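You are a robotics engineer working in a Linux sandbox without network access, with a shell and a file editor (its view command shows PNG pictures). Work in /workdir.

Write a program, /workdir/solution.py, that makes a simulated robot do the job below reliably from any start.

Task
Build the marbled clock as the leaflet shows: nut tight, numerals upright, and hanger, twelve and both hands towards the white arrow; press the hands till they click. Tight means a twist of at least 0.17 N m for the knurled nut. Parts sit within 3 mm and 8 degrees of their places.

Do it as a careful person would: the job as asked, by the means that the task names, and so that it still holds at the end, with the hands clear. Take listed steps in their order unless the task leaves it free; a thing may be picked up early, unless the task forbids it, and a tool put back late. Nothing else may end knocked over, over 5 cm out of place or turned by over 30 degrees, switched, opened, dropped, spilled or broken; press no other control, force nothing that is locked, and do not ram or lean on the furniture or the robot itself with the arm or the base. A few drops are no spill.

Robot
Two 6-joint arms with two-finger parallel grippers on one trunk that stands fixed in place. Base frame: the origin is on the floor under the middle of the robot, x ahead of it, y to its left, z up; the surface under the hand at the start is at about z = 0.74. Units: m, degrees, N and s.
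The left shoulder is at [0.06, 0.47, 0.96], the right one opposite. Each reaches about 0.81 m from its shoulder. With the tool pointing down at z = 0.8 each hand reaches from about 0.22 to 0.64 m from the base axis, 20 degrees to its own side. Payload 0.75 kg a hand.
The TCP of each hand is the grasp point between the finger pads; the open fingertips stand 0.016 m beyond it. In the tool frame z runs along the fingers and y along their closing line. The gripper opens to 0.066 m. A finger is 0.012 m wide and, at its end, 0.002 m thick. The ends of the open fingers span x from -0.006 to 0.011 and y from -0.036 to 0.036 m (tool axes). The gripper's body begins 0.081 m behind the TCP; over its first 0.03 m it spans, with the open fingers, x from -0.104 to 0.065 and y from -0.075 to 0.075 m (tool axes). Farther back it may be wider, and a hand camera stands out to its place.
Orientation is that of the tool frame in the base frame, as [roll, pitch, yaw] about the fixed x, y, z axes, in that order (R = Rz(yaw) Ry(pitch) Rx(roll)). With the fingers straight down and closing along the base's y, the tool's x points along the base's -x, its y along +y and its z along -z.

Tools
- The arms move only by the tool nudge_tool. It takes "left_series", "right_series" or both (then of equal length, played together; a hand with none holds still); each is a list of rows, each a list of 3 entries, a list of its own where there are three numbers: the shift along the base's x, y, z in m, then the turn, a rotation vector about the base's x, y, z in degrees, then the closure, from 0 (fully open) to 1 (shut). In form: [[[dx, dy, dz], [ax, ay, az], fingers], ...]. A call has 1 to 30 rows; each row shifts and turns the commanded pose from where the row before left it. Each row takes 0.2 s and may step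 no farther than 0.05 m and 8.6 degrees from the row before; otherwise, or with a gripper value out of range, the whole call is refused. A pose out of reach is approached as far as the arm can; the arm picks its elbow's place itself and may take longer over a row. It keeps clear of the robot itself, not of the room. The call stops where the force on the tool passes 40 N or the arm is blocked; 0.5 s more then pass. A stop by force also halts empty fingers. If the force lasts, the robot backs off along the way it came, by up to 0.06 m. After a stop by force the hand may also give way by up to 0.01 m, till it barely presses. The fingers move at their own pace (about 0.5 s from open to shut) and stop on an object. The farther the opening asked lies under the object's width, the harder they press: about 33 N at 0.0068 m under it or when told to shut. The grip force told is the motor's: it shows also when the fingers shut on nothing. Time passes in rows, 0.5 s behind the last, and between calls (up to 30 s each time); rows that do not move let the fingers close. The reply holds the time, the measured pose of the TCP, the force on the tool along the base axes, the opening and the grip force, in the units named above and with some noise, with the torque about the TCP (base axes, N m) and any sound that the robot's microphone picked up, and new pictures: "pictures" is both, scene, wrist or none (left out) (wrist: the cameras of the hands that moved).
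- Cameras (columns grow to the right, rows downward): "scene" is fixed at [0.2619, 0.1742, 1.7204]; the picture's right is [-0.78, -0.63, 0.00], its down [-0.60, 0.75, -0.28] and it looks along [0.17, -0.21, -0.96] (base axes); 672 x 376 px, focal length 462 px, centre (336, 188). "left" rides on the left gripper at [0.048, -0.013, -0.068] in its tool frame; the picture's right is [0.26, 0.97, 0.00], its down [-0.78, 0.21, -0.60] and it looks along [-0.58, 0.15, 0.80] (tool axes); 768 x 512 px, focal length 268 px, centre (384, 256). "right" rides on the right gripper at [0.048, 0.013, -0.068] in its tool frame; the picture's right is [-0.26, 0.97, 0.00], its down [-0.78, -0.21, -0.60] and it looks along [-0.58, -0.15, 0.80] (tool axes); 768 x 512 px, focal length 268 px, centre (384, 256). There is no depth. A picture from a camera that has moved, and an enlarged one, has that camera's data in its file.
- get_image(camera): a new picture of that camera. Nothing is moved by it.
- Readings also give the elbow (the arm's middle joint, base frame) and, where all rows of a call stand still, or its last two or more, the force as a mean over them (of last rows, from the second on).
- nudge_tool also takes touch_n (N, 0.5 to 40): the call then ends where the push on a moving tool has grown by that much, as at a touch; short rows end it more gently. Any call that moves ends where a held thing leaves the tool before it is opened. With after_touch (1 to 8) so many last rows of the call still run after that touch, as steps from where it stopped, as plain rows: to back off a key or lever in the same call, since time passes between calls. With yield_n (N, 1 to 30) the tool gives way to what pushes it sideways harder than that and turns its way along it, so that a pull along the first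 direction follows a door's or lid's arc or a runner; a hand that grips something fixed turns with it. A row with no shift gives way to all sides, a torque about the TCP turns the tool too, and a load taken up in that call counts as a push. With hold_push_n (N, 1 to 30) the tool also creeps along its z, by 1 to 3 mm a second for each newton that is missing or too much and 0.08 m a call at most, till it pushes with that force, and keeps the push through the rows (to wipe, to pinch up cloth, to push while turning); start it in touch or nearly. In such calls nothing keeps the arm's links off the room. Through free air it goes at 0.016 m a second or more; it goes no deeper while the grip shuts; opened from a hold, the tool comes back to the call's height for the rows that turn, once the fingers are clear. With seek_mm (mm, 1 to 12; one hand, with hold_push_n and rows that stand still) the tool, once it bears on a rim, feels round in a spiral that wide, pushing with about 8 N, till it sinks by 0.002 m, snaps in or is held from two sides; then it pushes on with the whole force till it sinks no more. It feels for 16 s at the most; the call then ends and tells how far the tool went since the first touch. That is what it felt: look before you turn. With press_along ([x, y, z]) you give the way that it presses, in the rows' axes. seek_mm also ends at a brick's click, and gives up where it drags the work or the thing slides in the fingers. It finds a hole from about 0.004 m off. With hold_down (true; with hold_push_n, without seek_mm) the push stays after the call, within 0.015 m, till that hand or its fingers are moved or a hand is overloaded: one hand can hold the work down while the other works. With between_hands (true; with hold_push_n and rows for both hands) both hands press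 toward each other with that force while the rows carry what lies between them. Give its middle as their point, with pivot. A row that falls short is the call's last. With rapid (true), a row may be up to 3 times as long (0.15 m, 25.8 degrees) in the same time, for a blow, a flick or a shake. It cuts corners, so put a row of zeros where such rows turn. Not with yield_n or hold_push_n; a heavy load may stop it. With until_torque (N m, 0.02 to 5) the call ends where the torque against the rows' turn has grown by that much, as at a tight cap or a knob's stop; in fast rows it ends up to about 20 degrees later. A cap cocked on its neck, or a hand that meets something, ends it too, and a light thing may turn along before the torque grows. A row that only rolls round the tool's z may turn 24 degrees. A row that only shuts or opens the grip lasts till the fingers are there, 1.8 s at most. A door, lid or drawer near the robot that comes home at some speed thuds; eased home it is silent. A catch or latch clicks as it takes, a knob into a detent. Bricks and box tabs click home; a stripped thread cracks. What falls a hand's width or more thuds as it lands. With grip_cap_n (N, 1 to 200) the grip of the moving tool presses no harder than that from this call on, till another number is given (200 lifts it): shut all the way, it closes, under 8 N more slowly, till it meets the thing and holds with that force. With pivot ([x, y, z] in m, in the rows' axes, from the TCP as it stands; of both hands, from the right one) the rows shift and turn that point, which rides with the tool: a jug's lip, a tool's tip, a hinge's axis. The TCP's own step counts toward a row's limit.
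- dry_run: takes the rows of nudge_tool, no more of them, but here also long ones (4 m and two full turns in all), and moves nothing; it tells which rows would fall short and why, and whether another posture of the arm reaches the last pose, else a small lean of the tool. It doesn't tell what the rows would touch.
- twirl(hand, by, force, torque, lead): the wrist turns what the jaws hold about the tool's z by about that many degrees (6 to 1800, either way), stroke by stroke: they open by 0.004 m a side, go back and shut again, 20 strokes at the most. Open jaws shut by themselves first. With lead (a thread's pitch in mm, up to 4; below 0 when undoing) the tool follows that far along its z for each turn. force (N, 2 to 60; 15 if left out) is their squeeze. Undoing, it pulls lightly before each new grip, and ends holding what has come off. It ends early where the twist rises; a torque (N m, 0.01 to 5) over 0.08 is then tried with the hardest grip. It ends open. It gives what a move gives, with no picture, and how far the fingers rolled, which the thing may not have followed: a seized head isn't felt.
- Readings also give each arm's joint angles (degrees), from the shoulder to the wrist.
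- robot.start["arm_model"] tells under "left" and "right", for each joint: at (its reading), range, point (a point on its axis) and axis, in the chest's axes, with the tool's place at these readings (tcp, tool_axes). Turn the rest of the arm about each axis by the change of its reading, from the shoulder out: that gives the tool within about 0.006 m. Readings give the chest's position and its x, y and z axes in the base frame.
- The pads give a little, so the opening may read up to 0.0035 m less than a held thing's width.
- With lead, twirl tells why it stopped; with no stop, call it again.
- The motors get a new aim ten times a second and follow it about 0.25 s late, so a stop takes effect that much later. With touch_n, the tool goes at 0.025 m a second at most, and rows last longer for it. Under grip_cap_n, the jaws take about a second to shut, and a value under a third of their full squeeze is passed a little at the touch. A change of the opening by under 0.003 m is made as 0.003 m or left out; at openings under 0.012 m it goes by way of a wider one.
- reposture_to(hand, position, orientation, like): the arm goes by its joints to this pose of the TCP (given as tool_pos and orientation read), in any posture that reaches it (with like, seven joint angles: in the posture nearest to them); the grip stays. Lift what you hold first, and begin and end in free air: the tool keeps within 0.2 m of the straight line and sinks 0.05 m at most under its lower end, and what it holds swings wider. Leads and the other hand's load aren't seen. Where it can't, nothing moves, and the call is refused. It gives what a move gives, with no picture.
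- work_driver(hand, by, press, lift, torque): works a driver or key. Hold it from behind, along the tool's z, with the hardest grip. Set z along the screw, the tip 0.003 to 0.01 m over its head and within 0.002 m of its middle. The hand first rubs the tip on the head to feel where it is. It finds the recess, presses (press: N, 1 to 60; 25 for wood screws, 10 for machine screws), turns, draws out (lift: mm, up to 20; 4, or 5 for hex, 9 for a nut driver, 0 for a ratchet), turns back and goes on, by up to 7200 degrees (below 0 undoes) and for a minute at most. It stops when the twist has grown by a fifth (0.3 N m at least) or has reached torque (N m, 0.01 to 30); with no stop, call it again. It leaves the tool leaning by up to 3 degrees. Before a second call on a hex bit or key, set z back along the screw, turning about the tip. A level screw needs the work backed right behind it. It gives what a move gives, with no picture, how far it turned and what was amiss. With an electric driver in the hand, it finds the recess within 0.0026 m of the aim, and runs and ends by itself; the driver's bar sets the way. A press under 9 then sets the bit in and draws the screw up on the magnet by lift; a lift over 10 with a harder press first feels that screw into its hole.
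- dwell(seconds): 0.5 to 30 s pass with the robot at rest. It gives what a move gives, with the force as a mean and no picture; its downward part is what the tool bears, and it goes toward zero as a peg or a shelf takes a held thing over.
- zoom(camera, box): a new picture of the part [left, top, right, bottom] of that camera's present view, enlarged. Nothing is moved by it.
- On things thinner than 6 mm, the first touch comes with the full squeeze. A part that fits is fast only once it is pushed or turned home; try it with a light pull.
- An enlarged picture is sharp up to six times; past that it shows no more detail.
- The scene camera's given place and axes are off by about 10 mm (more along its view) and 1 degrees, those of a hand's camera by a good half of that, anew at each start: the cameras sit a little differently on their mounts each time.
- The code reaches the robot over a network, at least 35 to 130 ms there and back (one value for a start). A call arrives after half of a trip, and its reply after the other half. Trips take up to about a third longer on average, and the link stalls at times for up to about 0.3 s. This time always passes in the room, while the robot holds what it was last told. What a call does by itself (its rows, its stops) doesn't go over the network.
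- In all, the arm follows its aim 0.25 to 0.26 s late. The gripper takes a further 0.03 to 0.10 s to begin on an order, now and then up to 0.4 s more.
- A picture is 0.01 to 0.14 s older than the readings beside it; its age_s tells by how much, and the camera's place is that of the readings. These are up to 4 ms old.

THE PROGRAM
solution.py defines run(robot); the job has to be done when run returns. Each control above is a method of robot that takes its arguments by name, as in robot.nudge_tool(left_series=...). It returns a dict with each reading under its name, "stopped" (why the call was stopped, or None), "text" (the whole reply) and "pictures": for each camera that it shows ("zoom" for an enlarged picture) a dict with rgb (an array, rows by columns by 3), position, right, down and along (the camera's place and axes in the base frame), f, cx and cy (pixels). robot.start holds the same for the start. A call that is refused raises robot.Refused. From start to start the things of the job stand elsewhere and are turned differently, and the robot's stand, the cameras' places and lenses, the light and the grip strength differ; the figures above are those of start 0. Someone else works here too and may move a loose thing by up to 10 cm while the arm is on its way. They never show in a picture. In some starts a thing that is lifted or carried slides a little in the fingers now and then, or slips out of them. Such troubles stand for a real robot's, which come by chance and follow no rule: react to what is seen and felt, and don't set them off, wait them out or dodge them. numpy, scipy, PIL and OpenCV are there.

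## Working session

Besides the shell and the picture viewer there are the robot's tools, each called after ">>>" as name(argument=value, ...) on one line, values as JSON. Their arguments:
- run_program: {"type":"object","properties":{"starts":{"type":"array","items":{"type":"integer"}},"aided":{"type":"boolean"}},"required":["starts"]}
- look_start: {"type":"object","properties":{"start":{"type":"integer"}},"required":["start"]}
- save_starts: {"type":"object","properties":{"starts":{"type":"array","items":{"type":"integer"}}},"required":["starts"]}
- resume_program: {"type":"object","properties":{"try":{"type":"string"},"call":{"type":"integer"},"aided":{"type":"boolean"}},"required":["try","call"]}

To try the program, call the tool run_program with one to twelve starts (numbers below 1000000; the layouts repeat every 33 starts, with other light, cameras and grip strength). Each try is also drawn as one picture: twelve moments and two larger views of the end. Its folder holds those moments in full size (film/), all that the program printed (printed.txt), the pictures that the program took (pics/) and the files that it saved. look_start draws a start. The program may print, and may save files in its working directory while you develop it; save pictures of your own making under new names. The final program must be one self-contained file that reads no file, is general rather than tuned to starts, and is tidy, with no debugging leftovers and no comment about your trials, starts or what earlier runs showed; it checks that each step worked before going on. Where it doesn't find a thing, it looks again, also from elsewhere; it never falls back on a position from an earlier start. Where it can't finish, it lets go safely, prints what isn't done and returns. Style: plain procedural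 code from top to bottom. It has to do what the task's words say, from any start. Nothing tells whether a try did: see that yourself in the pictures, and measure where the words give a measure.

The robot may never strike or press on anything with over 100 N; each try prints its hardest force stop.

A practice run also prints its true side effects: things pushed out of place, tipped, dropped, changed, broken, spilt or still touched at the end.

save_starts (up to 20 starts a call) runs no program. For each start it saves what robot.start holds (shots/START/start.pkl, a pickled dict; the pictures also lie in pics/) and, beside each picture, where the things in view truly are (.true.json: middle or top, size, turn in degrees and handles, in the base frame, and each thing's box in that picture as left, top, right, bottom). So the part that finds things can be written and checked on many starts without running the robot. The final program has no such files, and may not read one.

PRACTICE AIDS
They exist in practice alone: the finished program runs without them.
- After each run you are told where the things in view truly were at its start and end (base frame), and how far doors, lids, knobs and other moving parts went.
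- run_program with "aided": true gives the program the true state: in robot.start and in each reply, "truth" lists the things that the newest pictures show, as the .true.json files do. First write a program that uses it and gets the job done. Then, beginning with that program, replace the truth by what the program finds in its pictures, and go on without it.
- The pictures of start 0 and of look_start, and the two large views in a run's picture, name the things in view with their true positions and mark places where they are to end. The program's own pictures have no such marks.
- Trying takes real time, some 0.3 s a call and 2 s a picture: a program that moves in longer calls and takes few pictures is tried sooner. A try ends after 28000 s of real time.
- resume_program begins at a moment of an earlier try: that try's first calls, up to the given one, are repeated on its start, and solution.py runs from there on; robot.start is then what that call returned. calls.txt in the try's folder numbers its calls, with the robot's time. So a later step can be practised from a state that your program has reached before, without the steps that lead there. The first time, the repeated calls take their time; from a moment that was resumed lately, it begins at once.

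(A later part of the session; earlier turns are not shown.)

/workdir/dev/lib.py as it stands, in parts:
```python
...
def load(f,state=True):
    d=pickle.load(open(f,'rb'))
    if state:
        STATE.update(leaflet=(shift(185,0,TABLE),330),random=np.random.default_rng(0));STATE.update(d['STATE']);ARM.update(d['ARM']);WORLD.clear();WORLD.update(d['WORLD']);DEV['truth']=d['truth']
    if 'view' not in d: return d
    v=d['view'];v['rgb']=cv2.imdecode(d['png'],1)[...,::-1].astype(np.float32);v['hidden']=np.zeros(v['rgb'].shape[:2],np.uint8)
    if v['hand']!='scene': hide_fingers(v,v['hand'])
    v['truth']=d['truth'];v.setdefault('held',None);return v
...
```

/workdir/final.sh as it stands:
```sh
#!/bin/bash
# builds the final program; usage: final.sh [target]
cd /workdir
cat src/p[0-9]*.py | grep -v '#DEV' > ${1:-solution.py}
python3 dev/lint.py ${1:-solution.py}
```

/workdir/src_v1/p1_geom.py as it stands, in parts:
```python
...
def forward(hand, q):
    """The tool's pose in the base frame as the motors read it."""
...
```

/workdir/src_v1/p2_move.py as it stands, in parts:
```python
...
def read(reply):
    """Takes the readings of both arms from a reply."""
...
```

>>> run_program(starts=[1064,1097,1130,1163,1196,1229,1262,1295,1328,1361,239,371], aided=true)

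```text
start 1064: the program ran to its end; ended at 168 s after 98 calls; force stops 0; side effects: clock minute is still touched; picture: runs/055_start1064/film.png
truly, at the start (base frame, m): clock hanger middle [0.505, 0.015, 0.761], turned -90.0 degrees; rubber washer middle [0.505, -0.05, 0.761], turned 90.0 degrees; marbled clock face middle [0.4, 0.355, 0.786], turned -65.0 degrees; numeral twelve peg middle [0.268, 0.144, 0.76], turned 139.0 degrees; numeral three peg middle [0.32, 0.124, 0.76], turned 9.0 degrees; numeral six peg middle [0.492, 0.145, 0.76], turned 146.0 degrees; numeral nine peg middle [0.396, 0.227, 0.76], turned -107.0 degrees; knurled nut middle [0.308, -0.06, 0.756], turned 17.0 degrees; hour hand middle [0.29, 0.295, 0.756], turned -23.0 degrees; minute hand middle [0.56, -0.001, 0.757], turned 179.0 degrees; clock movement middle [0.4, 0.15, 0.78], turned -90.0 degrees; thin pin middle [0.286, 0.535, 0.774], turned 90.0 degrees; thick pin middle [0.324, 0.536, 0.774], turned 90.0 degrees; green lesson board middle [0.4, 0.15, 0.761], turned -90.0 degrees; thick pin middle [0.365, 0.536, 0.774], turned 90.0 degrees; thin pin middle [0.366, 0.575, 0.774], turned 90.0 degrees
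truly, at the end (base frame, m): clock hanger middle [0.505, 0.015, 0.761], turned -90.0 degrees; rubber washer middle [0.505, -0.05, 0.761], turned 90.0 degrees; marbled clock face middle [0.4, 0.355, 0.786], turned -65.0 degrees; numeral twelve peg middle [0.268, 0.144, 0.76], turned 139.0 degrees; numeral three peg middle [0.32, 0.124, 0.76], turned 9.0 degrees; numeral six peg middle [0.492, 0.145, 0.76], turned 146.0 degrees; numeral nine peg middle [0.396, 0.227, 0.76], turned -107.0 degrees; knurled nut middle [0.308, -0.06, 0.756], turned 17.0 degrees; hour hand middle [0.29, 0.295, 0.756], turned -23.0 degrees; minute hand middle [0.559, 0.0, 0.787], turned 178.0 degrees; clock movement middle [0.4, 0.15, 0.78], turned -90.0 degrees; green lesson board middle [0.4, 0.15, 0.761], turned -90.0 degrees; leaflet middle [0.688, 0.21, 0.873], turned -88.0 degrees; folded paint shirt middle [0.38, -0.285, 0.771], turned -89.0 degrees; folded paint shirt middle [0.39, -0.28, 0.75], turned -91.0 degrees; shirt basket middle [0.69, -0.305, 0.782], turned -180.0 degrees
picked True True

start 1097: the program ran to its end; ended at 156 s after 93 calls; force stops 0; side effects: clock minute is still touched; picture: runs/055_start1097/film.png
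truly, at the start (base frame, m): clock hanger middle [0.505, 0.015, 0.761], turned -90.0 degrees; rubber washer middle [0.505, -0.05, 0.761], turned 90.0 degrees; marbled clock face middle [0.4, 0.355, 0.786], turned -65.0 degrees; numeral twelve peg middle [0.268, 0.144, 0.76], turned 139.0 degrees; numeral three peg middle [0.32, 0.124, 0.76], turned 9.0 degrees; numeral six peg middle [0.492, 0.145, 0.76], turned 146.0 degrees; numeral nine peg middle [0.396, 0.227, 0.76], turned -108.0 degrees; knurled nut middle [0.308, -0.06, 0.756], turned 17.0 degrees; hour hand middle [0.29, 0.295, 0.756], turned -23.0 degrees; minute hand middle [0.56, -0.001, 0.757], turned 179.0 degrees; thin pin middle [0.286, 0.535, 0.774], turned 90.0 degrees; thick pin middle [0.324, 0.535, 0.774], turned 90.0 degrees; thick pin middle [0.365, 0.536, 0.774], turned 90.0 degrees; thin pin middle [0.366, 0.575, 0.774], turned 90.0 degrees; thick pin middle [0.285, 0.574, 0.774], turned 90.0 degrees; thin pin middle [0.405, 0.576, 0.774], turned 90.0 degrees
truly, at the end (base frame, m): clock hanger middle [0.505, 0.015, 0.761], turned -90.0 degrees; rubber washer middle [0.505, -0.05, 0.761], turned 90.0 degrees; marbled clock face middle [0.4, 0.355, 0.786], turned -65.0 degrees; numeral twelve peg middle [0.268, 0.144, 0.76], turned 139.0 degrees; numeral three peg middle [0.32, 0.124, 0.76], turned 9.0 degrees; numeral six peg middle [0.492, 0.145, 0.76], turned 146.0 degrees; numeral nine peg middle [0.396, 0.227, 0.76], turned -108.0 degrees; knurled nut middle [0.308, -0.06, 0.756], turned 17.0 degrees; hour hand middle [0.29, 0.295, 0.756], turned -23.0 degrees; minute hand middle [0.559, 0.001, 0.788], turned 179.0 degrees; clock movement middle [0.4, 0.15, 0.78], turned -90.0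 degrees; green lesson board middle [0.4, 0.15, 0.761], turned -90.0 degrees; leaflet middle [0.689, 0.21, 0.873], turned -88.0 degrees; folded paint shirt middle [0.38, -0.285, 0.771], turned -89.0 degrees; folded paint shirt middle [0.39, -0.281, 0.75], turned -91.0 degrees; shirt basket middle [0.69, -0.305, 0.782], turned 180.0 degrees
picked True True

start 1130: the program ran to its end; ended at 152 s after 87 calls; force stops 0; side effects: clock minute is still touched; picture: runs/055_start1130/film.png
truly, at the start (base frame, m): clock hanger middle [0.505, 0.015, 0.761], turned -90.0 degrees; rubber washer middle [0.505, -0.05, 0.761], turned 90.0 degrees; marbled clock face middle [0.4, 0.355, 0.786], turned -65.0 degrees; numeral twelve peg middle [0.268, 0.144, 0.76], turned 139.0 degrees; numeral three peg middle [0.32, 0.124, 0.76], turned 9.0 degrees; numeral six peg middle [0.492, 0.145, 0.76], turned 146.0 degrees; numeral nine peg middle [0.396, 0.227, 0.76], turned -107.0 degrees; knurled nut middle [0.308, -0.06, 0.756], turned 17.0 degrees; hour hand middle [0.29, 0.295, 0.756], turned -23.0 degrees; minute hand middle [0.56, -0.001, 0.757], turned 179.0 degrees; folded paint shirt middle [0.38, -0.285, 0.771], turned -89.0 degrees; thin pin middle [0.286, 0.535, 0.774], turned 90.0 degrees; thick pin middle [0.324, 0.536, 0.774], turned 90.0 degrees; thick pin middle [0.365, 0.536, 0.774], turned 90.0 degrees; folded paint shirt middle [0.39, -0.28, 0.75], turned -91.0 degrees; thin pin middle [0.366, 0.575, 0.774], turned 90.0 degrees
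truly, at the end (base frame, m): clock hanger middle [0.505, 0.015, 0.761], turned -90.0 degrees; rubber washer middle [0.505, -0.05, 0.761], turned 90.0 degrees; marbled clock face middle [0.4, 0.355, 0.786], turned -65.0 degrees; numeral twelve peg middle [0.268, 0.144, 0.76], turned 139.0 degrees; numeral three peg middle [0.32, 0.124, 0.76], turned 9.0 degrees; numeral six peg middle [0.492, 0.145, 0.76], turned 146.0 degrees; numeral nine peg middle [0.396, 0.227, 0.76], turned -107.0 degrees; knurled nut middle [0.308, -0.06, 0.756], turned 17.0 degrees; hour hand middle [0.29, 0.295, 0.756], turned -23.0 degrees; minute hand middle [0.56, 0.0, 0.787], turned 179.0 degrees; clock movement middle [0.4, 0.15, 0.78], turned -90.0 degrees; green lesson board middle [0.4, 0.15, 0.761], turned -90.0 degrees; leaflet middle [0.688, 0.21, 0.873], turned -88.0 degrees; folded paint shirt middle [0.38, -0.285, 0.771], turned -89.0 degrees; folded paint shirt middle [0.39, -0.28, 0.75], turned -91.0 degrees; shirt basket middle [0.69, -0.305, 0.782], turned -180.0 degrees
picked True True

start 1163: the program ran to its end; ended at 273 s after 147 calls; force stops 0; side effects: clock minute is still touched; picture: runs/055_start1163/film.png
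truly, at the start (base frame, m): clock hanger middle [0.505, 0.015, 0.761], turned -90.0 degrees; rubber washer middle [0.505, -0.05, 0.761], turned 90.0 degrees; marbled clock face middle [0.4, 0.355, 0.786], turned -65.0 degrees; numeral twelve peg middle [0.268, 0.144, 0.76], turned 139.0 degrees; numeral three peg middle [0.32, 0.124, 0.76], turned 9.0 degrees; numeral six peg middle [0.492, 0.145, 0.76], turned 146.0 degrees; numeral nine peg middle [0.396, 0.227, 0.76], turned -107.0 degrees; knurled nut middle [0.308, -0.06, 0.756], turned 17.0 degrees; hour hand middle [0.29, 0.295, 0.756], turned -23.0 degrees; minute hand middle [0.56, -0.001, 0.757], turned 179.0 degrees; thick pin middle [0.365, 0.536, 0.774], turned 90.0 degrees; thick pin middle [0.324, 0.536, 0.774], turned 90.0 degrees; thin pin middle [0.286, 0.535, 0.774], turned 90.0 degrees; thin pin middle [0.366, 0.575, 0.774], turned 90.0 degrees; thin pin middle [0.405, 0.576, 0.774], turned 90.0 degrees; thick pin middle [0.284, 0.574, 0.774], turned 90.0 degrees
truly, at the end (base frame, m): clock hanger middle [0.505, 0.015, 0.761], turned -90.0 degrees; rubber washer middle [0.505, -0.05, 0.761], turned 90.0 degrees; marbled clock face middle [0.4, 0.355, 0.786], turned -65.0 degrees; numeral twelve peg middle [0.268, 0.144, 0.76], turned 139.0 degrees; numeral three peg middle [0.32, 0.124, 0.76], turned 9.0 degrees; numeral nine peg middle [0.396, 0.227, 0.76], turned -107.0 degrees; knurled nut middle [0.308, -0.06, 0.756], turned 17.0 degrees; hour hand middle [0.29, 0.295, 0.756], turned -23.0 degrees; minute hand middle [0.56, -0.001, 0.788], turned 180.0 degrees; clock movement middle [0.4, 0.15, 0.78], turned -90.0 degrees; green lesson board middle [0.4, 0.15, 0.761], turned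 -90.0 degrees; leaflet middle [0.688, 0.21, 0.873], turned -88.0 degrees; folded paint shirt middle [0.38, -0.285, 0.771], turned -89.0 degrees; folded paint shirt middle [0.39, -0.28, 0.75], turned -91.0 degrees; shirt basket middle [0.69, -0.305, 0.782], turned -180.0 degrees; yellow paint shirt middle [0.699, -0.308, 0.776], its own corners (two of the hem, then the upper outer ends) [[0.695, -0.229, 0.745], [0.703, -0.301, 0.745], [0.601, -0.357, 0.745], [0.776, -0.253, 0.745]], the middle of its top edge [0.676, -0.392, 0.749], 21% lying open
picked True True

start 1196: the program ran to its end; ended at 163 s after 89 calls; force stops 0; side effects: clock minute is still touched; picture: runs/055_start1196/film.png
truly, at the start (base frame, m): clock hanger middle [0.505, 0.015, 0.761], turned -90.0 degrees; rubber washer middle [0.505, -0.05, 0.761], turned 90.0 degrees; marbled clock face middle [0.4, 0.355, 0.786], turned -65.0 degrees; numeral twelve peg middle [0.268, 0.144, 0.76], turned 139.0 degrees; numeral three peg middle [0.32, 0.124, 0.76], turned 9.0 degrees; numeral nine peg middle [0.396, 0.227, 0.76], turned -108.0 degrees; knurled nut middle [0.308, -0.06, 0.756], turned 17.0 degrees; hour hand middle [0.29, 0.295, 0.756], turned -23.0 degrees; minute hand middle [0.56, -0.001, 0.757], turned 179.0 degrees; thin pin middle [0.286, 0.535, 0.774], turned 90.0 degrees; clock movement middle [0.4, 0.15, 0.78], turned -90.0 degrees; thick pin middle [0.324, 0.535, 0.774], turned 90.0 degrees; thick pin middle [0.365, 0.536, 0.774], turned 90.0 degrees; green lesson board middle [0.4, 0.15, 0.761], turned -90.0 degrees; thin pin middle [0.366, 0.575, 0.774], turned 90.0 degrees; thick pin middle [0.285, 0.574, 0.774], turned 90.0 degrees
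truly, at the end (base frame, m): clock hanger middle [0.505, 0.015, 0.761], turned -90.0 degrees; rubber washer middle [0.505, -0.05, 0.761], turned 90.0 degrees; marbled clock face middle [0.4, 0.355, 0.786], turned -65.0 degrees; numeral twelve peg middle [0.268, 0.144, 0.76], turned 139.0 degrees; numeral three peg middle [0.32, 0.124, 0.76], turned 9.0 degrees; numeral six peg middle [0.492, 0.145, 0.76], turned 146.0 degrees; numeral nine peg middle [0.396, 0.227, 0.76], turned -107.0 degrees; knurled nut middle [0.308, -0.06, 0.756], turned 17.0 degrees; hour hand middle [0.29, 0.295, 0.756], turned -23.0 degrees; minute hand middle [0.558, 0.001, 0.786], turned 179.0 degrees; clock movement middle [0.4, 0.15, 0.78], turned -90.0 degrees; green lesson board middle [0.4, 0.15, 0.761], turned -90.0 degrees; leaflet middle [0.689, 0.21, 0.873], turned -88.0 degrees; folded paint shirt middle [0.38, -0.285, 0.771], turned -89.0 degrees; folded paint shirt middle [0.39, -0.281, 0.75], turned -91.0 degrees; shirt basket middle [0.69, -0.305, 0.782], turned 180.0 degrees
picked True True

start 1229: the program ran to its end; ended at 150 s after 85 calls; force stops 0; side effects: clock minute is still touched; picture: runs/055_start1229/film.png
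truly, at the start (base frame, m): clock hanger middle [0.505, 0.015, 0.761], turned -90.0 degrees; rubber washer middle [0.505, -0.05, 0.761], turned 90.0 degrees; marbled clock face middle [0.4, 0.355, 0.786], turned -65.0 degrees; numeral twelve peg middle [0.268, 0.144, 0.76], turned 139.0 degrees; numeral three peg middle [0.32, 0.124, 0.76], turned 9.0 degrees; numeral six peg middle [0.492, 0.145, 0.76], turned 146.0 degrees; numeral nine peg middle [0.396, 0.227, 0.76], turned -107.0 degrees; knurled nut middle [0.308, -0.06, 0.756], turned 17.0 degrees; hour hand middle [0.29, 0.295, 0.756], turned -23.0 degrees; minute hand middle [0.56, -0.001, 0.757], turned 179.0 degrees; thick pin middle [0.365, 0.536, 0.774], turned 90.0 degrees; thick pin middle [0.324, 0.536, 0.774], turned 90.0 degrees; thin pin middle [0.366, 0.575, 0.774], turned 90.0 degrees; thin pin middle [0.286, 0.535, 0.774], turned 90.0 degrees; thin pin middle [0.405, 0.576, 0.774], turned 90.0 degrees; thick pin middle [0.284, 0.574, 0.774], turned 90.0 degrees
truly, at the end (base frame, m): clock hanger middle [0.505, 0.015, 0.761], turned -90.0 degrees; rubber washer middle [0.505, -0.05, 0.761], turned 90.0 degrees; marbled clock face middle [0.4, 0.355, 0.786], turned -65.0 degrees; numeral twelve peg middle [0.268, 0.144, 0.76], turned 139.0 degrees; numeral three peg middle [0.32, 0.124, 0.76], turned 9.0 degrees; numeral six peg middle [0.492, 0.145, 0.76], turned 146.0 degrees; numeral nine peg middle [0.396, 0.227, 0.76], turned -107.0 degrees; knurled nut middle [0.308, -0.06, 0.756], turned 17.0 degrees; hour hand middle [0.29, 0.295, 0.756], turned -23.0 degrees; minute hand middle [0.56, 0.001, 0.787], turned 179.0 degrees; clock movement middle [0.4, 0.15, 0.78], turned -90.0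 degrees; green lesson board middle [0.4, 0.15, 0.761], turned -90.0 degrees; leaflet middle [0.688, 0.21, 0.873], turned -88.0 degrees; folded paint shirt middle [0.38, -0.285, 0.771], turned -89.0 degrees; folded paint shirt middle [0.39, -0.28, 0.75], turned -91.0 degrees; shirt basket middle [0.69, -0.305, 0.782], turned -180.0 degrees
picked True True

start 1262: the program ran to its end; ended at 253 s after 141 calls; force stops 0; side effects: clock minute is still touched; picture: runs/055_start1262/film.png
truly, at the start (base frame, m): clock hanger middle [0.505, 0.015, 0.761], turned -90.0 degrees; rubber washer middle [0.505, -0.05, 0.761], turned 90.0 degrees; marbled clock face middle [0.4, 0.355, 0.786], turned -65.0 degrees; numeral twelve peg middle [0.268, 0.144, 0.76], turned 139.0 degrees; numeral three peg middle [0.32, 0.124, 0.76], turned 9.0 degrees; numeral six peg middle [0.492, 0.145, 0.76], turned 146.0 degrees; numeral nine peg middle [0.396, 0.227, 0.76], turned -107.0 degrees; knurled nut middle [0.308, -0.06, 0.756], turned 17.0 degrees; hour hand middle [0.29, 0.295, 0.756], turned -23.0 degrees; minute hand middle [0.56, -0.001, 0.757], turned 179.0 degrees; thin pin middle [0.286, 0.535, 0.774], turned 90.0 degrees; thick pin middle [0.324, 0.536, 0.774], turned 90.0 degrees; thick pin middle [0.365, 0.536, 0.774], turned 90.0 degrees; thin pin middle [0.366, 0.575, 0.774], turned 90.0 degrees; thin pin middle [0.405, 0.576, 0.774], turned 90.0 degrees; thick pin middle [0.284, 0.574, 0.774], turned 90.0 degrees
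truly, at the end (base frame, m): clock hanger middle [0.505, 0.015, 0.761], turned -90.0 degrees; rubber washer middle [0.505, -0.05, 0.761], turned 90.0 degrees; marbled clock face middle [0.4, 0.355, 0.786], turned -65.0 degrees; numeral twelve peg middle [0.268, 0.144, 0.76], turned 139.0 degrees; numeral three peg middle [0.32, 0.124, 0.76], turned 9.0 degrees; knurled nut middle [0.308, -0.06, 0.756], turned 17.0 degrees; hour hand middle [0.29, 0.295, 0.756], turned -23.0 degrees; minute hand middle [0.56, 0.0, 0.789], turned 179.0 degrees; clock movement middle [0.4, 0.15, 0.78], turned -90.0 degrees; green lesson board middle [0.4, 0.15, 0.761], turned -90.0 degrees; leaflet middle [0.688, 0.21, 0.873], turned -88.0 degrees; folded paint shirt middle [0.38, -0.285, 0.771], turned -89.0 degrees; folded paint shirt middle [0.39, -0.28, 0.75], turned -91.0 degrees; shirt basket middle [0.69, -0.305, 0.782], turned -180.0 degrees; yellow paint shirt middle [0.699, -0.308, 0.776], its own corners (two of the hem, then the upper outer ends) [[0.695, -0.229, 0.745], [0.703, -0.301, 0.745], [0.601, -0.357, 0.745], [0.776, -0.253, 0.745]], the middle of its top edge [0.676, -0.392, 0.749], 21% lying open
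picked True True

start 1295: the program ran to its end; ended at 175 s after 97 calls; force stops 0; side effects: clock minute is still touched; picture: runs/055_start1295/film.png
truly, at the start (base frame, m): clock hanger middle [0.505, 0.015, 0.761], turned -90.0 degrees; rubber washer middle [0.505, -0.05, 0.761], turned 90.0 degrees; marbled clock face middle [0.4, 0.355, 0.786], turned -65.0 degrees; numeral twelve peg middle [0.268, 0.144, 0.76], turned 139.0 degrees; numeral three peg middle [0.32, 0.124, 0.76], turned 9.0 degrees; numeral six peg middle [0.492, 0.145, 0.76], turned 146.0 degrees; numeral nine peg middle [0.396, 0.227, 0.76], turned -108.0 degrees; knurled nut middle [0.308, -0.06, 0.756], turned 17.0 degrees; hour hand middle [0.29, 0.295, 0.756], turned -23.0 degrees; minute hand middle [0.56, -0.001, 0.757], turned 179.0 degrees; clock movement middle [0.4, 0.15, 0.78], turned -90.0 degrees; green lesson board middle [0.4, 0.15, 0.761], turned -90.0 degrees; thin pin middle [0.286, 0.535, 0.774], turned 90.0 degrees; thick pin middle [0.324, 0.535, 0.774], turned 90.0 degrees; thick pin middle [0.365, 0.536, 0.774], turned 90.0 degrees; folded paint shirt middle [0.38, -0.285, 0.771], turned -89.0 degrees
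truly, at the end (base frame, m): clock hanger middle [0.505, 0.015, 0.761], turned -90.0 degrees; rubber washer middle [0.505, -0.05, 0.761], turned 90.0 degrees; marbled clock face middle [0.4, 0.355, 0.786], turned -65.0 degrees; numeral twelve peg middle [0.268, 0.144, 0.76], turned 139.0 degrees; numeral three peg middle [0.32, 0.124, 0.76], turned 9.0 degrees; numeral six peg middle [0.492, 0.145, 0.76], turned 146.0 degrees; numeral nine peg middle [0.396, 0.227, 0.76], turned -107.0 degrees; knurled nut middle [0.308, -0.06, 0.756], turned 17.0 degrees; hour hand middle [0.29, 0.295, 0.756], turned -23.0 degrees; minute hand middle [0.558, -0.001, 0.785], turned 179.0 degrees; clock movement middle [0.4, 0.15, 0.78], turned -90.0 degrees; green lesson board middle [0.4, 0.15, 0.761], turned -90.0 degrees; leaflet middle [0.689, 0.21, 0.873], turned -88.0 degrees; folded paint shirt middle [0.38, -0.285, 0.771], turned -89.0 degrees; folded paint shirt middle [0.39, -0.281, 0.75], turned -91.0 degrees; shirt basket middle [0.69, -0.305, 0.782], turned 180.0 degrees
picked True True

start 1328: the program ran to its end; ended at 163 s after 90 calls; force stops 0; side effects: clock minute is still touched; picture: runs/055_start1328/film.png
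truly, at the start (base frame, m): clock hanger middle [0.505, 0.015, 0.761], turned -90.0 degrees; rubber washer middle [0.505, -0.05, 0.761], turned 90.0 degrees; marbled clock face middle [0.4, 0.355, 0.786], turned -65.0 degrees; numeral twelve peg middle [0.268, 0.144, 0.76], turned 139.0 degrees; numeral three peg middle [0.32, 0.124, 0.76], turned 9.0 degrees; numeral six peg middle [0.492, 0.145, 0.76], turned 146.0 degrees; numeral nine peg middle [0.396, 0.227, 0.76], turned -108.0 degrees; knurled nut middle [0.308, -0.06, 0.756], turned 17.0 degrees; hour hand middle [0.29, 0.295, 0.756], turned -23.0 degrees; minute hand middle [0.56, -0.001, 0.757], turned 179.0 degrees; clock movement middle [0.4, 0.15, 0.78], turned -90.0 degrees; green lesson board middle [0.4, 0.15, 0.761], turned -90.0 degrees; thin pin middle [0.286, 0.535, 0.774], turned 90.0 degrees; thick pin middle [0.324, 0.535, 0.774], turned 90.0 degrees; thick pin middle [0.365, 0.536, 0.774], turned 90.0 degrees; thin pin middle [0.366, 0.575, 0.774], turned 90.0 degrees
truly, at the end (base frame, m): clock hanger middle [0.505, 0.015, 0.761], turned -90.0 degrees; rubber washer middle [0.505, -0.05, 0.761], turned 90.0 degrees; marbled clock face middle [0.4, 0.355, 0.786], turned -65.0 degrees; numeral twelve peg middle [0.268, 0.144, 0.76], turned 139.0 degrees; numeral three peg middle [0.32, 0.124, 0.76], turned 9.0 degrees; numeral six peg middle [0.492, 0.145, 0.76], turned 146.0 degrees; numeral nine peg middle [0.396, 0.227, 0.76], turned -108.0 degrees; knurled nut middle [0.308, -0.06, 0.756], turned 17.0 degrees; hour hand middle [0.29, 0.295, 0.756], turned -23.0 degrees; minute hand middle [0.559, -0.001, 0.785], turned 180.0 degrees; clock movement middle [0.4, 0.15, 0.78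], turned -90.0 degrees; green lesson board middle [0.4, 0.15, 0.761], turned -90.0 degrees; leaflet middle [0.689, 0.21, 0.873], turned -88.0 degrees; folded paint shirt middle [0.38, -0.285, 0.771], turned -89.0 degrees; folded paint shirt middle [0.39, -0.281, 0.75], turned -91.0 degrees; shirt basket middle [0.69, -0.305, 0.782], turned 180.0 degrees
picked True True

start 1361: the program ran to its end; ended at 151 s after 88 calls; force stops 0; side effects: clock minute is still touched; picture: runs/055_start1361/film.png
truly, at the start (base frame, m): clock hanger middle [0.505, 0.015, 0.761], turned -90.0 degrees; rubber washer middle [0.505, -0.05, 0.761], turned 90.0 degrees; marbled clock face middle [0.4, 0.355, 0.786], turned -65.0 degrees; numeral twelve peg middle [0.268, 0.144, 0.76], turned 139.0 degrees; numeral three peg middle [0.32, 0.124, 0.76], turned 9.0 degrees; numeral six peg middle [0.492, 0.145, 0.76], turned 146.0 degrees; numeral nine peg middle [0.396, 0.227, 0.76], turned -108.0 degrees; knurled nut middle [0.308, -0.06, 0.756], turned 17.0 degrees; hour hand middle [0.29, 0.295, 0.756], turned -23.0 degrees; minute hand middle [0.56, -0.001, 0.757], turned 179.0 degrees; thick pin middle [0.365, 0.536, 0.774], turned 90.0 degrees; thick pin middle [0.324, 0.535, 0.774], turned 90.0 degrees; thin pin middle [0.366, 0.575, 0.774], turned 90.0 degrees; thin pin middle [0.286, 0.535, 0.774], turned 90.0 degrees; thin pin middle [0.405, 0.576, 0.774], turned 90.0 degrees; thick pin middle [0.285, 0.574, 0.774], turned 90.0 degrees
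truly, at the end (base frame, m): clock hanger middle [0.505, 0.015, 0.761], turned -90.0 degrees; rubber washer middle [0.505, -0.05, 0.761], turned 90.0 degrees; marbled clock face middle [0.4, 0.355, 0.786], turned -65.0 degrees; numeral twelve peg middle [0.268, 0.144, 0.76], turned 139.0 degrees; numeral three peg middle [0.32, 0.124, 0.76], turned 9.0 degrees; numeral six peg middle [0.492, 0.145, 0.76], turned 146.0 degrees; numeral nine peg middle [0.396, 0.227, 0.76], turned -107.0 degrees; knurled nut middle [0.308, -0.06, 0.756], turned 17.0 degrees; hour hand middle [0.29, 0.295, 0.756], turned -23.0 degrees; minute hand middle [0.559, -0.001, 0.787], turned 179.0 degrees; clock movement middle [0.4, 0.15, 0.78], turned -90.0 degrees; green lesson board middle [0.4, 0.15, 0.761], turned -90.0 degrees; leaflet middle [0.689, 0.21, 0.873], turned -88.0 degrees; folded paint shirt middle [0.38, -0.285, 0.771], turned -89.0 degrees; folded paint shirt middle [0.39, -0.281, 0.75], turned -91.0 degrees; shirt basket middle [0.69, -0.305, 0.782], turned 180.0 degrees
picked True True

start 239: the program ran to its end; ended at 156 s after 88 calls; force stops 0; side effects: clock minute is still touched; picture: runs/055_start239/film.png
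truly, at the start (base frame, m): clock hanger middle [0.505, 0.015, 0.761], turned -90.0 degrees; rubber washer middle [0.505, -0.05, 0.761], turned 90.0 degrees; marbled clock face middle [0.4, 0.355, 0.786], turned -65.0 degrees; numeral twelve peg middle [0.268, 0.144, 0.76], turned 139.0 degrees; numeral three peg middle [0.32, 0.124, 0.76], turned 9.0 degrees; numeral six peg middle [0.492, 0.145, 0.76], turned 146.0 degrees; numeral nine peg middle [0.396, 0.227, 0.76], turned -108.0 degrees; knurled nut middle [0.308, -0.06, 0.756], turned 17.0 degrees; hour hand middle [0.29, 0.295, 0.756], turned -23.0 degrees; minute hand middle [0.56, -0.001, 0.757], turned 179.0 degrees; clock movement middle [0.4, 0.15, 0.78], turned -90.0 degrees; green lesson board middle [0.4, 0.15, 0.761], turned -90.0 degrees; thick pin middle [0.365, 0.536, 0.774], turned 90.0 degrees; thick pin middle [0.324, 0.535, 0.774], turned 90.0 degrees; thin pin middle [0.286, 0.535, 0.774], turned 90.0 degrees; thin pin middle [0.366, 0.575, 0.774], turned 90.0 degrees
truly, at the end (base frame, m): clock hanger middle [0.505, 0.015, 0.761], turned -90.0 degrees; rubber washer middle [0.505, -0.05, 0.761], turned 90.0 degrees; marbled clock face middle [0.4, 0.355, 0.786], turned -65.0 degrees; numeral twelve peg middle [0.268, 0.144, 0.76], turned 139.0 degrees; numeral three peg middle [0.32, 0.124, 0.76], turned 9.0 degrees; numeral six peg middle [0.492, 0.145, 0.76], turned 146.0 degrees; numeral nine peg middle [0.396, 0.227, 0.76], turned -108.0 degrees; knurled nut middle [0.308, -0.06, 0.756], turned 17.0 degrees; hour hand middle [0.29, 0.295, 0.756], turned -23.0 degrees; minute hand middle [0.559, -0.001, 0.788], turned 179.0 degrees; clock movement middle [0.4, 0.15, 0.78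], turned -90.0 degrees; green lesson board middle [0.4, 0.15, 0.761], turned -90.0 degrees; leaflet middle [0.689, 0.21, 0.873], turned -88.0 degrees; folded paint shirt middle [0.38, -0.285, 0.771], turned -89.0 degrees; folded paint shirt middle [0.39, -0.281, 0.75], turned -91.0 degrees; shirt basket middle [0.69, -0.305, 0.782], turned 180.0 degrees
picked True True

start 371: the program ran to its end; ended at 176 s after 106 calls; force stops 0; side effects: clock minute is still touched; picture: runs/055_start371/film.png
truly, at the start (base frame, m): clock hanger middle [0.505, 0.015, 0.761], turned -90.0 degrees; rubber washer middle [0.505, -0.05, 0.761], turned 90.0 degrees; marbled clock face middle [0.4, 0.355, 0.786], turned -65.0 degrees; numeral twelve peg middle [0.268, 0.144, 0.76], turned 139.0 degrees; numeral three peg middle [0.32, 0.124, 0.76], turned 9.0 degrees; numeral six peg middle [0.492, 0.145, 0.76], turned 146.0 degrees; numeral nine peg middle [0.396, 0.227, 0.76], turned -107.0 degrees; hour hand middle [0.29, 0.295, 0.756], turned -23.0 degrees; minute hand middle [0.56, -0.001, 0.757], turned 179.0 degrees; thick pin middle [0.365, 0.536, 0.774], turned 90.0 degrees; thin pin middle [0.286, 0.535, 0.774], turned 90.0 degrees; thick pin middle [0.324, 0.536, 0.774], turned 90.0 degrees; thin pin middle [0.366, 0.575, 0.774], turned 90.0 degrees; thin pin middle [0.405, 0.576, 0.774], turned 90.0 degrees; folded paint shirt middle [0.38, -0.285, 0.771], turned -89.0 degrees; thick pin middle [0.284, 0.574, 0.774], turned 90.0 degrees
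truly, at the end (base frame, m): clock hanger middle [0.505, 0.015, 0.761], turned -90.0 degrees; rubber washer middle [0.505, -0.05, 0.761], turned 90.0 degrees; marbled clock face middle [0.4, 0.355, 0.786], turned -65.0 degrees; numeral twelve peg middle [0.268, 0.144, 0.76], turned 139.0 degrees; numeral three peg middle [0.32, 0.124, 0.76], turned 9.0 degrees; numeral six peg middle [0.492, 0.145, 0.76], turned 146.0 degrees; numeral nine peg middle [0.396, 0.227, 0.76], turned -107.0 degrees; knurled nut middle [0.308, -0.06, 0.756], turned 17.0 degrees; hour hand middle [0.29, 0.295, 0.756], turned -23.0 degrees; minute hand middle [0.558, 0.0, 0.786], turned 178.0 degrees; clock movement middle [0.4, 0.15, 0.78], turned -90.0 degrees; green lesson board middle [0.4, 0.15, 0.761], turned -90.0 degrees; leaflet middle [0.688, 0.21, 0.873], turned -88.0 degrees; folded paint shirt middle [0.38, -0.285, 0.771], turned -89.0 degrees; folded paint shirt middle [0.39, -0.28, 0.75], turned -91.0 degrees; shirt basket middle [0.69, -0.305, 0.782], turned -180.0 degrees
picked True True
```

```bash
cd /workdir; ./final.sh >/dev/null; for d in runs/055_*; do echo == $d; grep -h "search minute\|plan minute\| P \| W \|picked" $d/notes.txt | awk '/picked/{print;exit}{print}' | sed 's/  */ /g' | cut -c1-150 | tail -n +1 | awk '/ W /{w[++n]=$0;next}{if(/picked/){for(i=n-2;i<=n;i++)print w[i]} else print}' | grep -v "plan"; done | cut -c1-150
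```

```text
== runs/055_start1064
 138.8 search minute [ 160.48 -128.69 762.01] tilt 131.38 outline 0.85 share 0.36 gap -0.0 0.0 0.66
 144.7 search minute [ 39.11 194.85 790.4 ] tilt 50.42 outline 0.25 share 0.21 gap 0.0 0.0 0.35
 152.1 search minute [ 160.09 -129.55 757.5 ] tilt 0.04 outline 0.93 share 0.72 gap -0.01 0.0 1.19
 156.8 P [ 159.94 -129.83 757.22 0.58 -1.92 -91.19] target [1.1 2.65 2.57]
 162.2 W [0.65 2.64 8.67] aim [0.6 2.24 8.25] open 28.1 ([0.56, -0.001, 0.757], 179.0, 0)
 163.4 W [0.22 3.92 3.62] aim [0.98 2.73 2.52] open 28.1 ([0.56, -0.001, 0.757], 179.0, 0)
 164.5 W [1.07 4. 3.91] aim [0.98 2.73 2.52] open 15.4 ([0.56, 0.0, 0.758], 179.0, 1)
== runs/055_start1097
 132.7 search minute [ 157.04 -129.28 761.14] tilt 31.88 outline 0.67 share 0.33 gap -0.01 0.0 0.66
 138.5 search minute [ 159.78 -129.84 757.49] tilt 0.02 outline 0.97 share 0.69 gap -0.01 0.0 1.17
 143.5 P [ 160.68 -129.56 757.05 0.5 -1.98 -91.22] target [1.1 2.65 2.57]
 149.9 W [0.36 1.22 7.09] aim [0.39 1.3 7.22] open 28.2 ([0.56, -0.001, 0.757], 179.0, 0)
 151.2 W [1.07 2.46 2.61] aim [1.09 2.64 2.53] open 28.2 ([0.56, -0.001, 0.757], 179.0, 0)
 152.3 W [1.5 3.31 2.6 ] aim [1.09 2.64 2.53] open 15.7 ([0.56, -0.001, 0.758], 179.0, 0)
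== runs/055_start1130
 134.5 search minute [ 160.11 -129.87 757.49] tilt 0.02 outline 0.96 share 0.47 gap -0.01 0.0 1.02
 139.7 P [ 160.03 -129.7 757.55 -0.45 -1.05 -91.13] target [1.1 2.65 2.57]
 146.1 W [0.26 1.42 7.73] aim [0.36 1.39 7.66] open 27.9 ([0.56, -0.001, 0.757], 179.0, 0)
 147.4 W [1.82 2.18 2.8 ] aim [1.24 2.51 2.53] open 27.9 ([0.56, -0.001, 0.757], 179.0, 0)
 148.6 W [1.61 4.22 3.41] aim [1.24 2.51 2.53] open 15.6 ([0.561, -0.001, 0.758], 179.0, 0)
== runs/055_start1163
 134.7 search minute [ 160.88 -128.51 761.96] tilt 129.05 outline 0.82 share 0.36 gap -0.1 0.0 0.65
 142.0 search minute [-212.81 -98.42 807.26] tilt 132.45 outline 0.0 share 0.22 gap 57.28 0.0 -1.43
 149.1 search minute [ 40.71 196.55 791.77] tilt 133.69 outline 0.2 share 0.23 gap 0.0 0.0 0.34
 155.1 search minute [ 28.09 190.66 800.11] tilt 42.07 outline 0.19 share 0.21 gap 0.0 0.0 0.32
 254.7 search minute [ 160.15 -129.73 757.5 ] tilt 0.03 outline 0.95 share 0.59 gap -0.01 0.0 1.1
 259.3 P [ 160.24 -130.22 757.24 0.61 -2.04 -91.26] target [1.1 2.65 2.57]
 267.2 W [0.27 2.39 8.18] aim [0.36 2.1 7.99] open 27.9 ([0.56, -0.001, 0.757], 179.0, 0)
 268.5 W [1.84 1.8 3.51] aim [1.08 2.64 2.51] open 27.9 ([0.56, -0.001, 0.757], 179.0, 0)
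 269.6 W [2.6 2.8 4.13] aim [1.08 2.64 2.51] open 15.6 ([0.56, -0.003, 0.758], 179.0, 1)
== runs/055_start1196
 141.8 search minute [ 161.4 -128.85 762.04] tilt 130.04 outline 0.84 share 0.36 gap -0.0 0.0 0.62
 147.6 search minute [ 160.06 -129.59 757.48] tilt 0.02 outline 0.95 share 0.67 gap -0.02 0.0 1.15
 152.8 P [ 159.69 -129.97 757.3 0.18 -1.59 -91.48] target [1.1 2.65 2.57]
 156.8 W [0.67 1.89 6.94] aim [0.64 1.73 7.11] open 27.9 ([0.56, -0.001, 0.757], 179.0, 0)
 158.1 W [0.78 3.79 2.83] aim [1.09 2.64 2.52] open 27.9 ([0.56, -0.001, 0.757], 179.0, 0)
 159.2 W [0.62 3.72 2.81] aim [1.09 2.64 2.52] open 15.6 ([0.56, -0.001, 0.758], 179.0, 0)
== runs/055_start1229
 132.8 search minute [ 159.73 -129.85 757.5 ] tilt 0.01 outline 0.96 share 0.68 gap -0.0 0.0 1.16
 138.1 P [ 159.63 -129.65 756.75 0.49 -1.59 -91.31] target [1.1 2.65 2.57]
 144.1 W [0.8 0.91 7.17] aim [0.72 1.03 7.21] open 28.1 ([0.56, -0.001, 0.757], 179.0, 0)
 145.5 W [0.8 1.4 2.04] aim [1.25 2.49 2.52] open 28.1 ([0.56, -0.001, 0.757], 179.0, 0)
 146.6 W [1.18 2.82 2.26] aim [1.25 2.49 2.52] open 15.7 ([0.561, -0.001, 0.757], 179.0, 0)
== runs/055_start1262
 134.0 search minute [ 157.02 -129.72 761.66] tilt 39.89 outline 0.68 share 0.39 gap -0.0 0.0 0.67
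 140.4 search minute [256.67 274.75 790.26] tilt 90.0 outline 0.6 share 0.27 gap 40.51 0.0 -0.58
 147.4 search minute [-43.4 224.69 798.83] tilt 180.0 outline 0.17 share 0.27 gap 0.0 0.0 0.36
 155.3 search minute [ 50.86 -313.73 796.57] tilt 133.14 outline 0.06 share 0.13 gap -0.0 0.0 0.13
 236.9 search minute [ 159.94 -129.77 757.49] tilt 0.02 outline 0.96 share 0.73 gap -0.01 0.0 1.21
 241.6 P [ 160.01 -129.69 757.23 0.43 -1.73 -91.21] target [1.1 2.65 2.57]
 247.4 W [-0.01 1.09 7.17] aim [0.16 1.15 7.21] open 28.1 ([0.56, -0.001, 0.757], 179.0, 0)
 248.7 W [0.85 3.38 2.42] aim [1.17 2.56 2.51] open 28.1 ([0.56, -0.001, 0.757], 179.0, 0)
 249.8 W [1. 3.31 2.39] aim [1.17 2.56 2.51] open 15.6 ([0.56, 0.0, 0.758], 179.0, 0)
== runs/055_start1295
 141.4 search minute [ 159.79 -129.86 757.49] tilt 0.02 outline 0.97 share 0.68 gap -0.01 0.0 1.17
 159.8 P [ 160.08 -129.84 757.16 -0.56 -0.82 -91.08] target [ 2.65 1.1 -1.43]
 169.0 W [1.87 1.16 2.57] aim [ 2.63 1.04 -1.52] open 28.1 ([0.56, -0.001, 0.757], 179.0, 0)
 170.1 W [ 2.79 1.03 -0.98] aim [ 2.54 1.03 -5.57] open 28.1 ([0.56, -0.001, 0.757], 179.0, 0)
 171.2 W [ 3.86 0.36 -0.89] aim [ 2.54 1.03 -5.57] open 15.6 ([0.559, -0.002, 0.758], 179.0, 2)
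== runs/055_start1328
 143.4 search minute [ 159.72 -129.77 757.5 ] tilt 0.02 outline 0.98 share 0.69 gap -0.0 0.0 1.18
 148.8 P [ 160.35 -129.91 757.7 -0.02 -1.78 -91.49] target [1.1 2.65 2.57]
 156.7 W [ 1.38 1.91 10.6 ] aim [1.13 1.72 9.62] open 28.2 ([0.56, -0.001, 0.757], 179.0, 0)
 158.3 W [2.25 2.67 1.45] aim [1.15 2.59 2.54] open 28.2 ([0.56, -0.001, 0.757], 179.0, 0)
 159.4 W [2.18 3.77 1.44] aim [1.15 2.59 2.54] open 15.7 ([0.56, -0.002, 0.758], 179.0, 0)
== runs/055_start1361
 133.4 search minute [ 159.78 -129.91 757.5 ] tilt 0.02 outline 0.96 share 0.61 gap -0.0 0.0 1.1
 138.7 P [ 160.12 -129.52 757.52 0.71 -1.78 -91.24] target [1.1 2.65 2.57]
 145.3 W [0.55 2.03 7.72] aim [0.54 1.82 7.6 ] open 27.9 ([0.56, -0.001, 0.757], 179.0, 0)
 146.6 W [1.46 2.35 2.38] aim [1.22 2.53 2.53] open 27.9 ([0.56, -0.001, 0.757], 179.0, 0)
 147.7 W [1.28 2.58 1.88] aim [1.22 2.53 2.53] open 15.6 ([0.56, -0.001, 0.758], 179.0, 0)
== runs/055_start239
 139.6 search minute [ 159.98 -129.85 757.5 ] tilt 0.03 outline 0.96 share 0.73 gap -0.01 0.0 1.21
 144.1 P [ 159.94 -130.1 757.28 0.65 -1.86 -91.33] target [1.1 2.65 2.57]
 150.6 W [1.38 4.01 5.23] aim [1.08 2.61 2.5 ] open 28.0 ([0.56, -0.001, 0.757], 179.0, 0)
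 151.6 W [1.29 3.81 2.93] aim [ 1.02 2.53 -0.26] open 28.0 ([0.56, -0.001, 0.757], 179.0, 0)
 152.7 W [2.26 3.48 2.26] aim [ 1.02 2.53 -0.26] open 15.7 ([0.559, -0.002, 0.758], 179.0, 1)
== runs/055_start371
 131.7 search minute [ 161.62 -129.98 756.01] tilt 130.11 outline 0.82 share 0.36 gap -6.03 0.0 0.75
 137.6 search minute [ 40.87 196.91 790.35] tilt 132.95 outline 0.2 share 0.26 gap 0.0 0.0 0.37
 145.0 search minute [ 159.62 -129.77 757.49] tilt 0.02 outline 0.96 share 0.68 gap -0.02 0.0 1.16
 163.2 P [ 160.12 -130. 756.96 -0.72 -0.81 -91.1 ] target [ 2.65 1.1 -1.43]
 170.9 W [0.7 0.46 2.26] aim [0.85 0.53 2.64] open 28.0 ([0.56, -0.001, 0.757], 179.0, 0)
 172.2 W [ 2.34 1.1 -1.05] aim [ 2.65 1.15 -1.46] open 28.0 ([0.56, -0.001, 0.757], 179.0, 0)
 173.2 W [ 2.84 0.88 -1. ] aim [ 2.65 1.15 -1.46] open 15.6 ([0.559, -0.001, 0.758], 179.0, 0)
```

```bash
cd /workdir; cat > solution.py <<'E'
def run(robot):
    def show(r):
        print([(t['centre'], t['yaw'], t['tilt']) for t in r.get('truth') or [] if t['name'] == 'minute hand'], r.get('left_tool_pos'), r.get('left_orientation'), r.get('left_opening'))
    show(robot.start)
    show(robot.get_image(camera='left'))
    robot.zoom(camera='left', box=[240, 120, 540, 320])
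    show(robot.nudge_tool(left_series=[[[0, 0, 0], [0, 0, 0], 1.0]], grip_cap_n=200, pictures='wrist'))
    show(robot.get_image(camera='left'))
    robot.zoom(camera='left', box=[240, 120, 540, 320])
E
```

```text
(no output)
```

>>> resume_program(try="054_start1064", call=1229, aided=true)

```text
start 1064: the program ran to its end; ended at 1698 s after 5 calls; force stops 0; side effects: none; picture: runs/056_start1064/film.png
truly, at the start (base frame, m): clock hanger middle [0.505, 0.015, 0.761], turned -90.0 degrees; rubber washer middle [0.505, -0.05, 0.761], turned 90.0 degrees; marbled clock face middle [0.4, 0.355, 0.786], turned -65.0 degrees; numeral twelve peg middle [0.268, 0.144, 0.76], turned 139.0 degrees; numeral three peg middle [0.32, 0.124, 0.76], turned 9.0 degrees; numeral six peg middle [0.492, 0.145, 0.76], turned 146.0 degrees; numeral nine peg middle [0.396, 0.227, 0.76], turned -107.0 degrees; knurled nut middle [0.308, -0.06, 0.756], turned 17.0 degrees; hour hand middle [0.29, 0.295, 0.756], turned -23.0 degrees; minute hand middle [0.56, -0.001, 0.757], turned 179.0 degrees; clock movement middle [0.4, 0.15, 0.78], turned -90.0 degrees; thin pin middle [0.286, 0.535, 0.774], turned 90.0 degrees; thick pin middle [0.324, 0.536, 0.774], turned 90.0 degrees; green lesson board middle [0.4, 0.15, 0.761], turned -90.0 degrees; thick pin middle [0.365, 0.536, 0.774], turned 90.0 degrees; thin pin middle [0.366, 0.575, 0.774], turned 90.0 degrees
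truly, at the end (base frame, m): marbled clock face middle [0.4, 0.151, 0.778], turned -90.0 degrees; numeral twelve peg middle [0.461, 0.151, 0.783], turned -91.0 degrees; numeral three peg middle [0.399, 0.089, 0.783], turned -90.0 degrees; numeral six peg middle [0.337, 0.151, 0.783], turned -91.0 degrees; minute hand middle [0.582, -0.009, 0.743], turned -15.0 degrees; green lesson board middle [0.4, 0.15, 0.761], turned -90.0 degrees; leaflet middle [0.688, 0.21, 0.873], turned -88.0 degrees; folded paint shirt middle [0.38, -0.285, 0.771], turned -89.0 degrees; folded paint shirt middle [0.39, -0.28, 0.75], turned -91.0 degrees; shirt basket middle [0.69, -0.305, 0.782], turned -180.0 degrees; yellow paint shirt middle [0.699, -0.308, 0.776], its own corners (two of the hem, then the upper outer ends) [[0.695, -0.229, 0.745], [0.703, -0.301, 0.745], [0.601, -0.357, 0.745], [0.776, -0.253, 0.745]], the middle of its top edge [0.676, -0.392, 0.749], 21% lying open
[([0.579, -0.006, 0.744], -14.0, 167)] [0.5563, 0.0342, 0.7689] [175.0, -22.5, -19.0] 0.0278
[([0.582, -0.007, 0.745], -13.0, 144)] None None None
[([0.582, -0.009, 0.743], -15.0, 170)] [0.5562, 0.0332, 0.769] [174.8, -22.5, -19.1] 0.0
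[([0.582, -0.009, 0.743], -15.0, 170)] None None None
```

```bash
cd /workdir; ./final.sh | tail -1; md5sum solution.py final_v2.txt; cat > /tmp/r.py <<'E'
exec(open('/workdir/dev/lib.py').read())
for run in sorted(glob.glob('/workdir/runs/055_*')):
    d=load(run+'/end.pkl')
    tr=d['trace'];k=[i for i,t in enumerate(tr) if t[9] and isinstance(t[9][-1],dict) and 'grip_cap_n' in t[9][-1]][-1]
    T=forward(tr[k-1][1],tr[k-1][3])
    print(run[-10:],tr[k][1],T[:3,3],Rotation.from_matrix(T[:3,:3]).as_euler('xyz',degrees=True))
E
python3 /tmp/r.py; ls runs/056_start1064/pics
```

```text
2291 lines
faf34047d907253f3eec3ca0f99f743e  solution.py
faf34047d907253f3eec3ca0f99f743e  final_v2.txt
_start1064 left [559.6  39.7 768.2] [175.6 -34.3 -17.1]
_start1097 left [558.3  38.6 767. ] [175.6 -34.  -17.4]
_start1130 left [557.6  37.4 767.9] [175.1 -32.8 -17.2]
_start1163 left [557.7  37.9 768.4] [174.9 -34.2 -17.3]
_start1196 left [559.4  38.3 767.7] [175.3 -33.9 -17.3]
_start1229 left [557.2  39.2 766.7] [174.8 -33.8 -17.1]
_start1262 left [559.   38.8 767.4] [175.7 -33.6 -17.3]
_start1295 left [564.8  36.5 773.1] [174.6 -37.5 -62.7]
_start1328 left [558.4  36.5 767.2] [175.4 -33.6 -17.9]
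_start1361 left [558.   38.3 766.9] [176.5 -34.4 -17.9]
5_start239 left [559.7  38.2 767.3] [175.5 -34.6 -17.3]
5_start371 left [565.1  36.8 773.3] [173.2 -37.8 -61.9]
1292_left.json
1292_left.png
1293_zoom.json
1293_zoom.png
1294_left.json
1294_left.png
1295_left.json
1295_left.png
1296_zoom.json
1296_zoom.png
```

```bash
cd /workdir; grep -n "def snap" -B2 -A50 src/p3_calib.py | cut -d- -f2- | head -110; grep -n "def look" -A12 src/p3_calib.py; python3 - <<'E'
import glob,os
run='054_start1064'
F=sorted(glob.glob('/workdir/runs/%s/pics/*.png'%run),key=lambda f:int(os.path.basename(f).split('_')[0]))
F=[f for f in F if not os.path.basename(f).startswith('000')]
n=[int(l.split()[0]) for l in open('/workdir/runs/%s/calls.txt'%run) if l.split()[-1] in('get_image','zoom')]
for f,c in zip(F,n):
    if c in(1219,1220): print(c,f,open(f[:-4]+'.json').read())
E
cat runs/056_start1064/pics/1292_left.json
```

```text
66:def snap(hand, box=None):
    """A new picture of a hand's camera, or an enlarged part of one, placed by the arm's calibration."""
    arm = ARM[hand]
    if box is None:
        reply = STATE['robot'].get_image(camera=hand)
    else:
        reply = STATE['robot'].zoom(camera=hand, box=box)
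    listen(reply)
    picture = reply['pictures'][hand if box is None else 'zoom']
    if arm['link'] is None:   # from here on, the pictures tell how far the arm creeps
        arm['link'] = inverse(camera_pose(picture)) @ arm['read']
    arm['q'] = backward(hand, camera_pose(picture) @ arm['link'])
    view = make_view(picture, tool(hand) @ arm['mount'], arm['gains'])
    view.update(hand=hand, q=arm['q'], held=arm['holds'])
    hide_fingers(view, hand)
    keep(view, reply)  #DEV
    return view


def ramp(x, zero, one):
    return np.clip((x - zero) / (one - zero), 0, 1)


def chroma(rgb):
    """The logarithms of red and of blue over green; shade doesn't change them."""
    logs = np.log(rgb + 8)
    return logs[..., 0] - logs[..., 1], logs[..., 2] - logs[..., 1]


def greenness(rgb):
    """1 on the board, 0 on whatever is grey, brown or blue."""
    red, blue = chroma(rgb)
    return ramp(red + blue, -0.14, -0.26) * ramp(red, 0.05, 0.0) * ramp(blue, -0.02, -0.07)


def blueness(rgb):
    return np.clip(((rgb[..., 2] - rgb[..., 0]) / (rgb.sum(-1) + 30) - 0.04) / 0.04, 0, 1) * (rgb[..., 2] > rgb[..., 1])


def darkness(rgb):
    return np.clip((105 - rgb.max(-1)) / 30, 0, 1)


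# ---------------------------------------------------------------- fitting models to pictures

def solve_pose(misfit, x, prior, scale, rounds=3):
    """Robust Gauss-Newton steps for a small vector with a prior about zero.

    Gives the vector and the information that the misfits hold about it.
    """
    for _ in range(rounds):
341:def look(hand):
342-    """Takes a picture and refines the arm's calibration by the board's edges in it."""
343-    view = snap(hand)
344-    calibrate(view)
345-    return view
346-
347-
348-def board_may_have_slid(distance):
349-    """Widens both arms' doubt of where the board lies."""
350-    for arm in ARM.values():
351-        arm['P'][:6, :6] += np.diag([distance, distance, 0, 0, 0, distance / 8]) ** 2
352-
353-
1219 /workdir/runs/054_start1064/pics/1280_left.png {"position": [0.5717, 0.0475, 0.8715], "right": [-0.1107, -0.9816, 0.1559], "down": [-0.9461, 0.1522, 0.2859], "along": [-0.3043, -0.1158, -0.9454], "f": 267.8, "cx": 384.0, "cy": 256.0, "age_s": 0.048}
1220 /workdir/runs/054_start1064/pics/1281_zoom.png {"position": [0.5717, 0.0474, 0.8713], "right": [-0.1109, -0.9815, 0.156], "down": [-0.9461, 0.1523, 0.2857], "along": [-0.3042, -0.1159, -0.9455], "f": 873.4, "cx": 222.6, "cy": 482.6, "age_s": 0.034}
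{"position": [0.5791, 0.0461, 0.8481], "right": [-0.1193, -0.9771, 0.1767], "down": [-0.9485, 0.1648, 0.2704], "along": [-0.2933, -0.1354, -0.9464], "f": 267.8, "cx": 384.0, "cy": 256.0, "age_s": 0.046}
```

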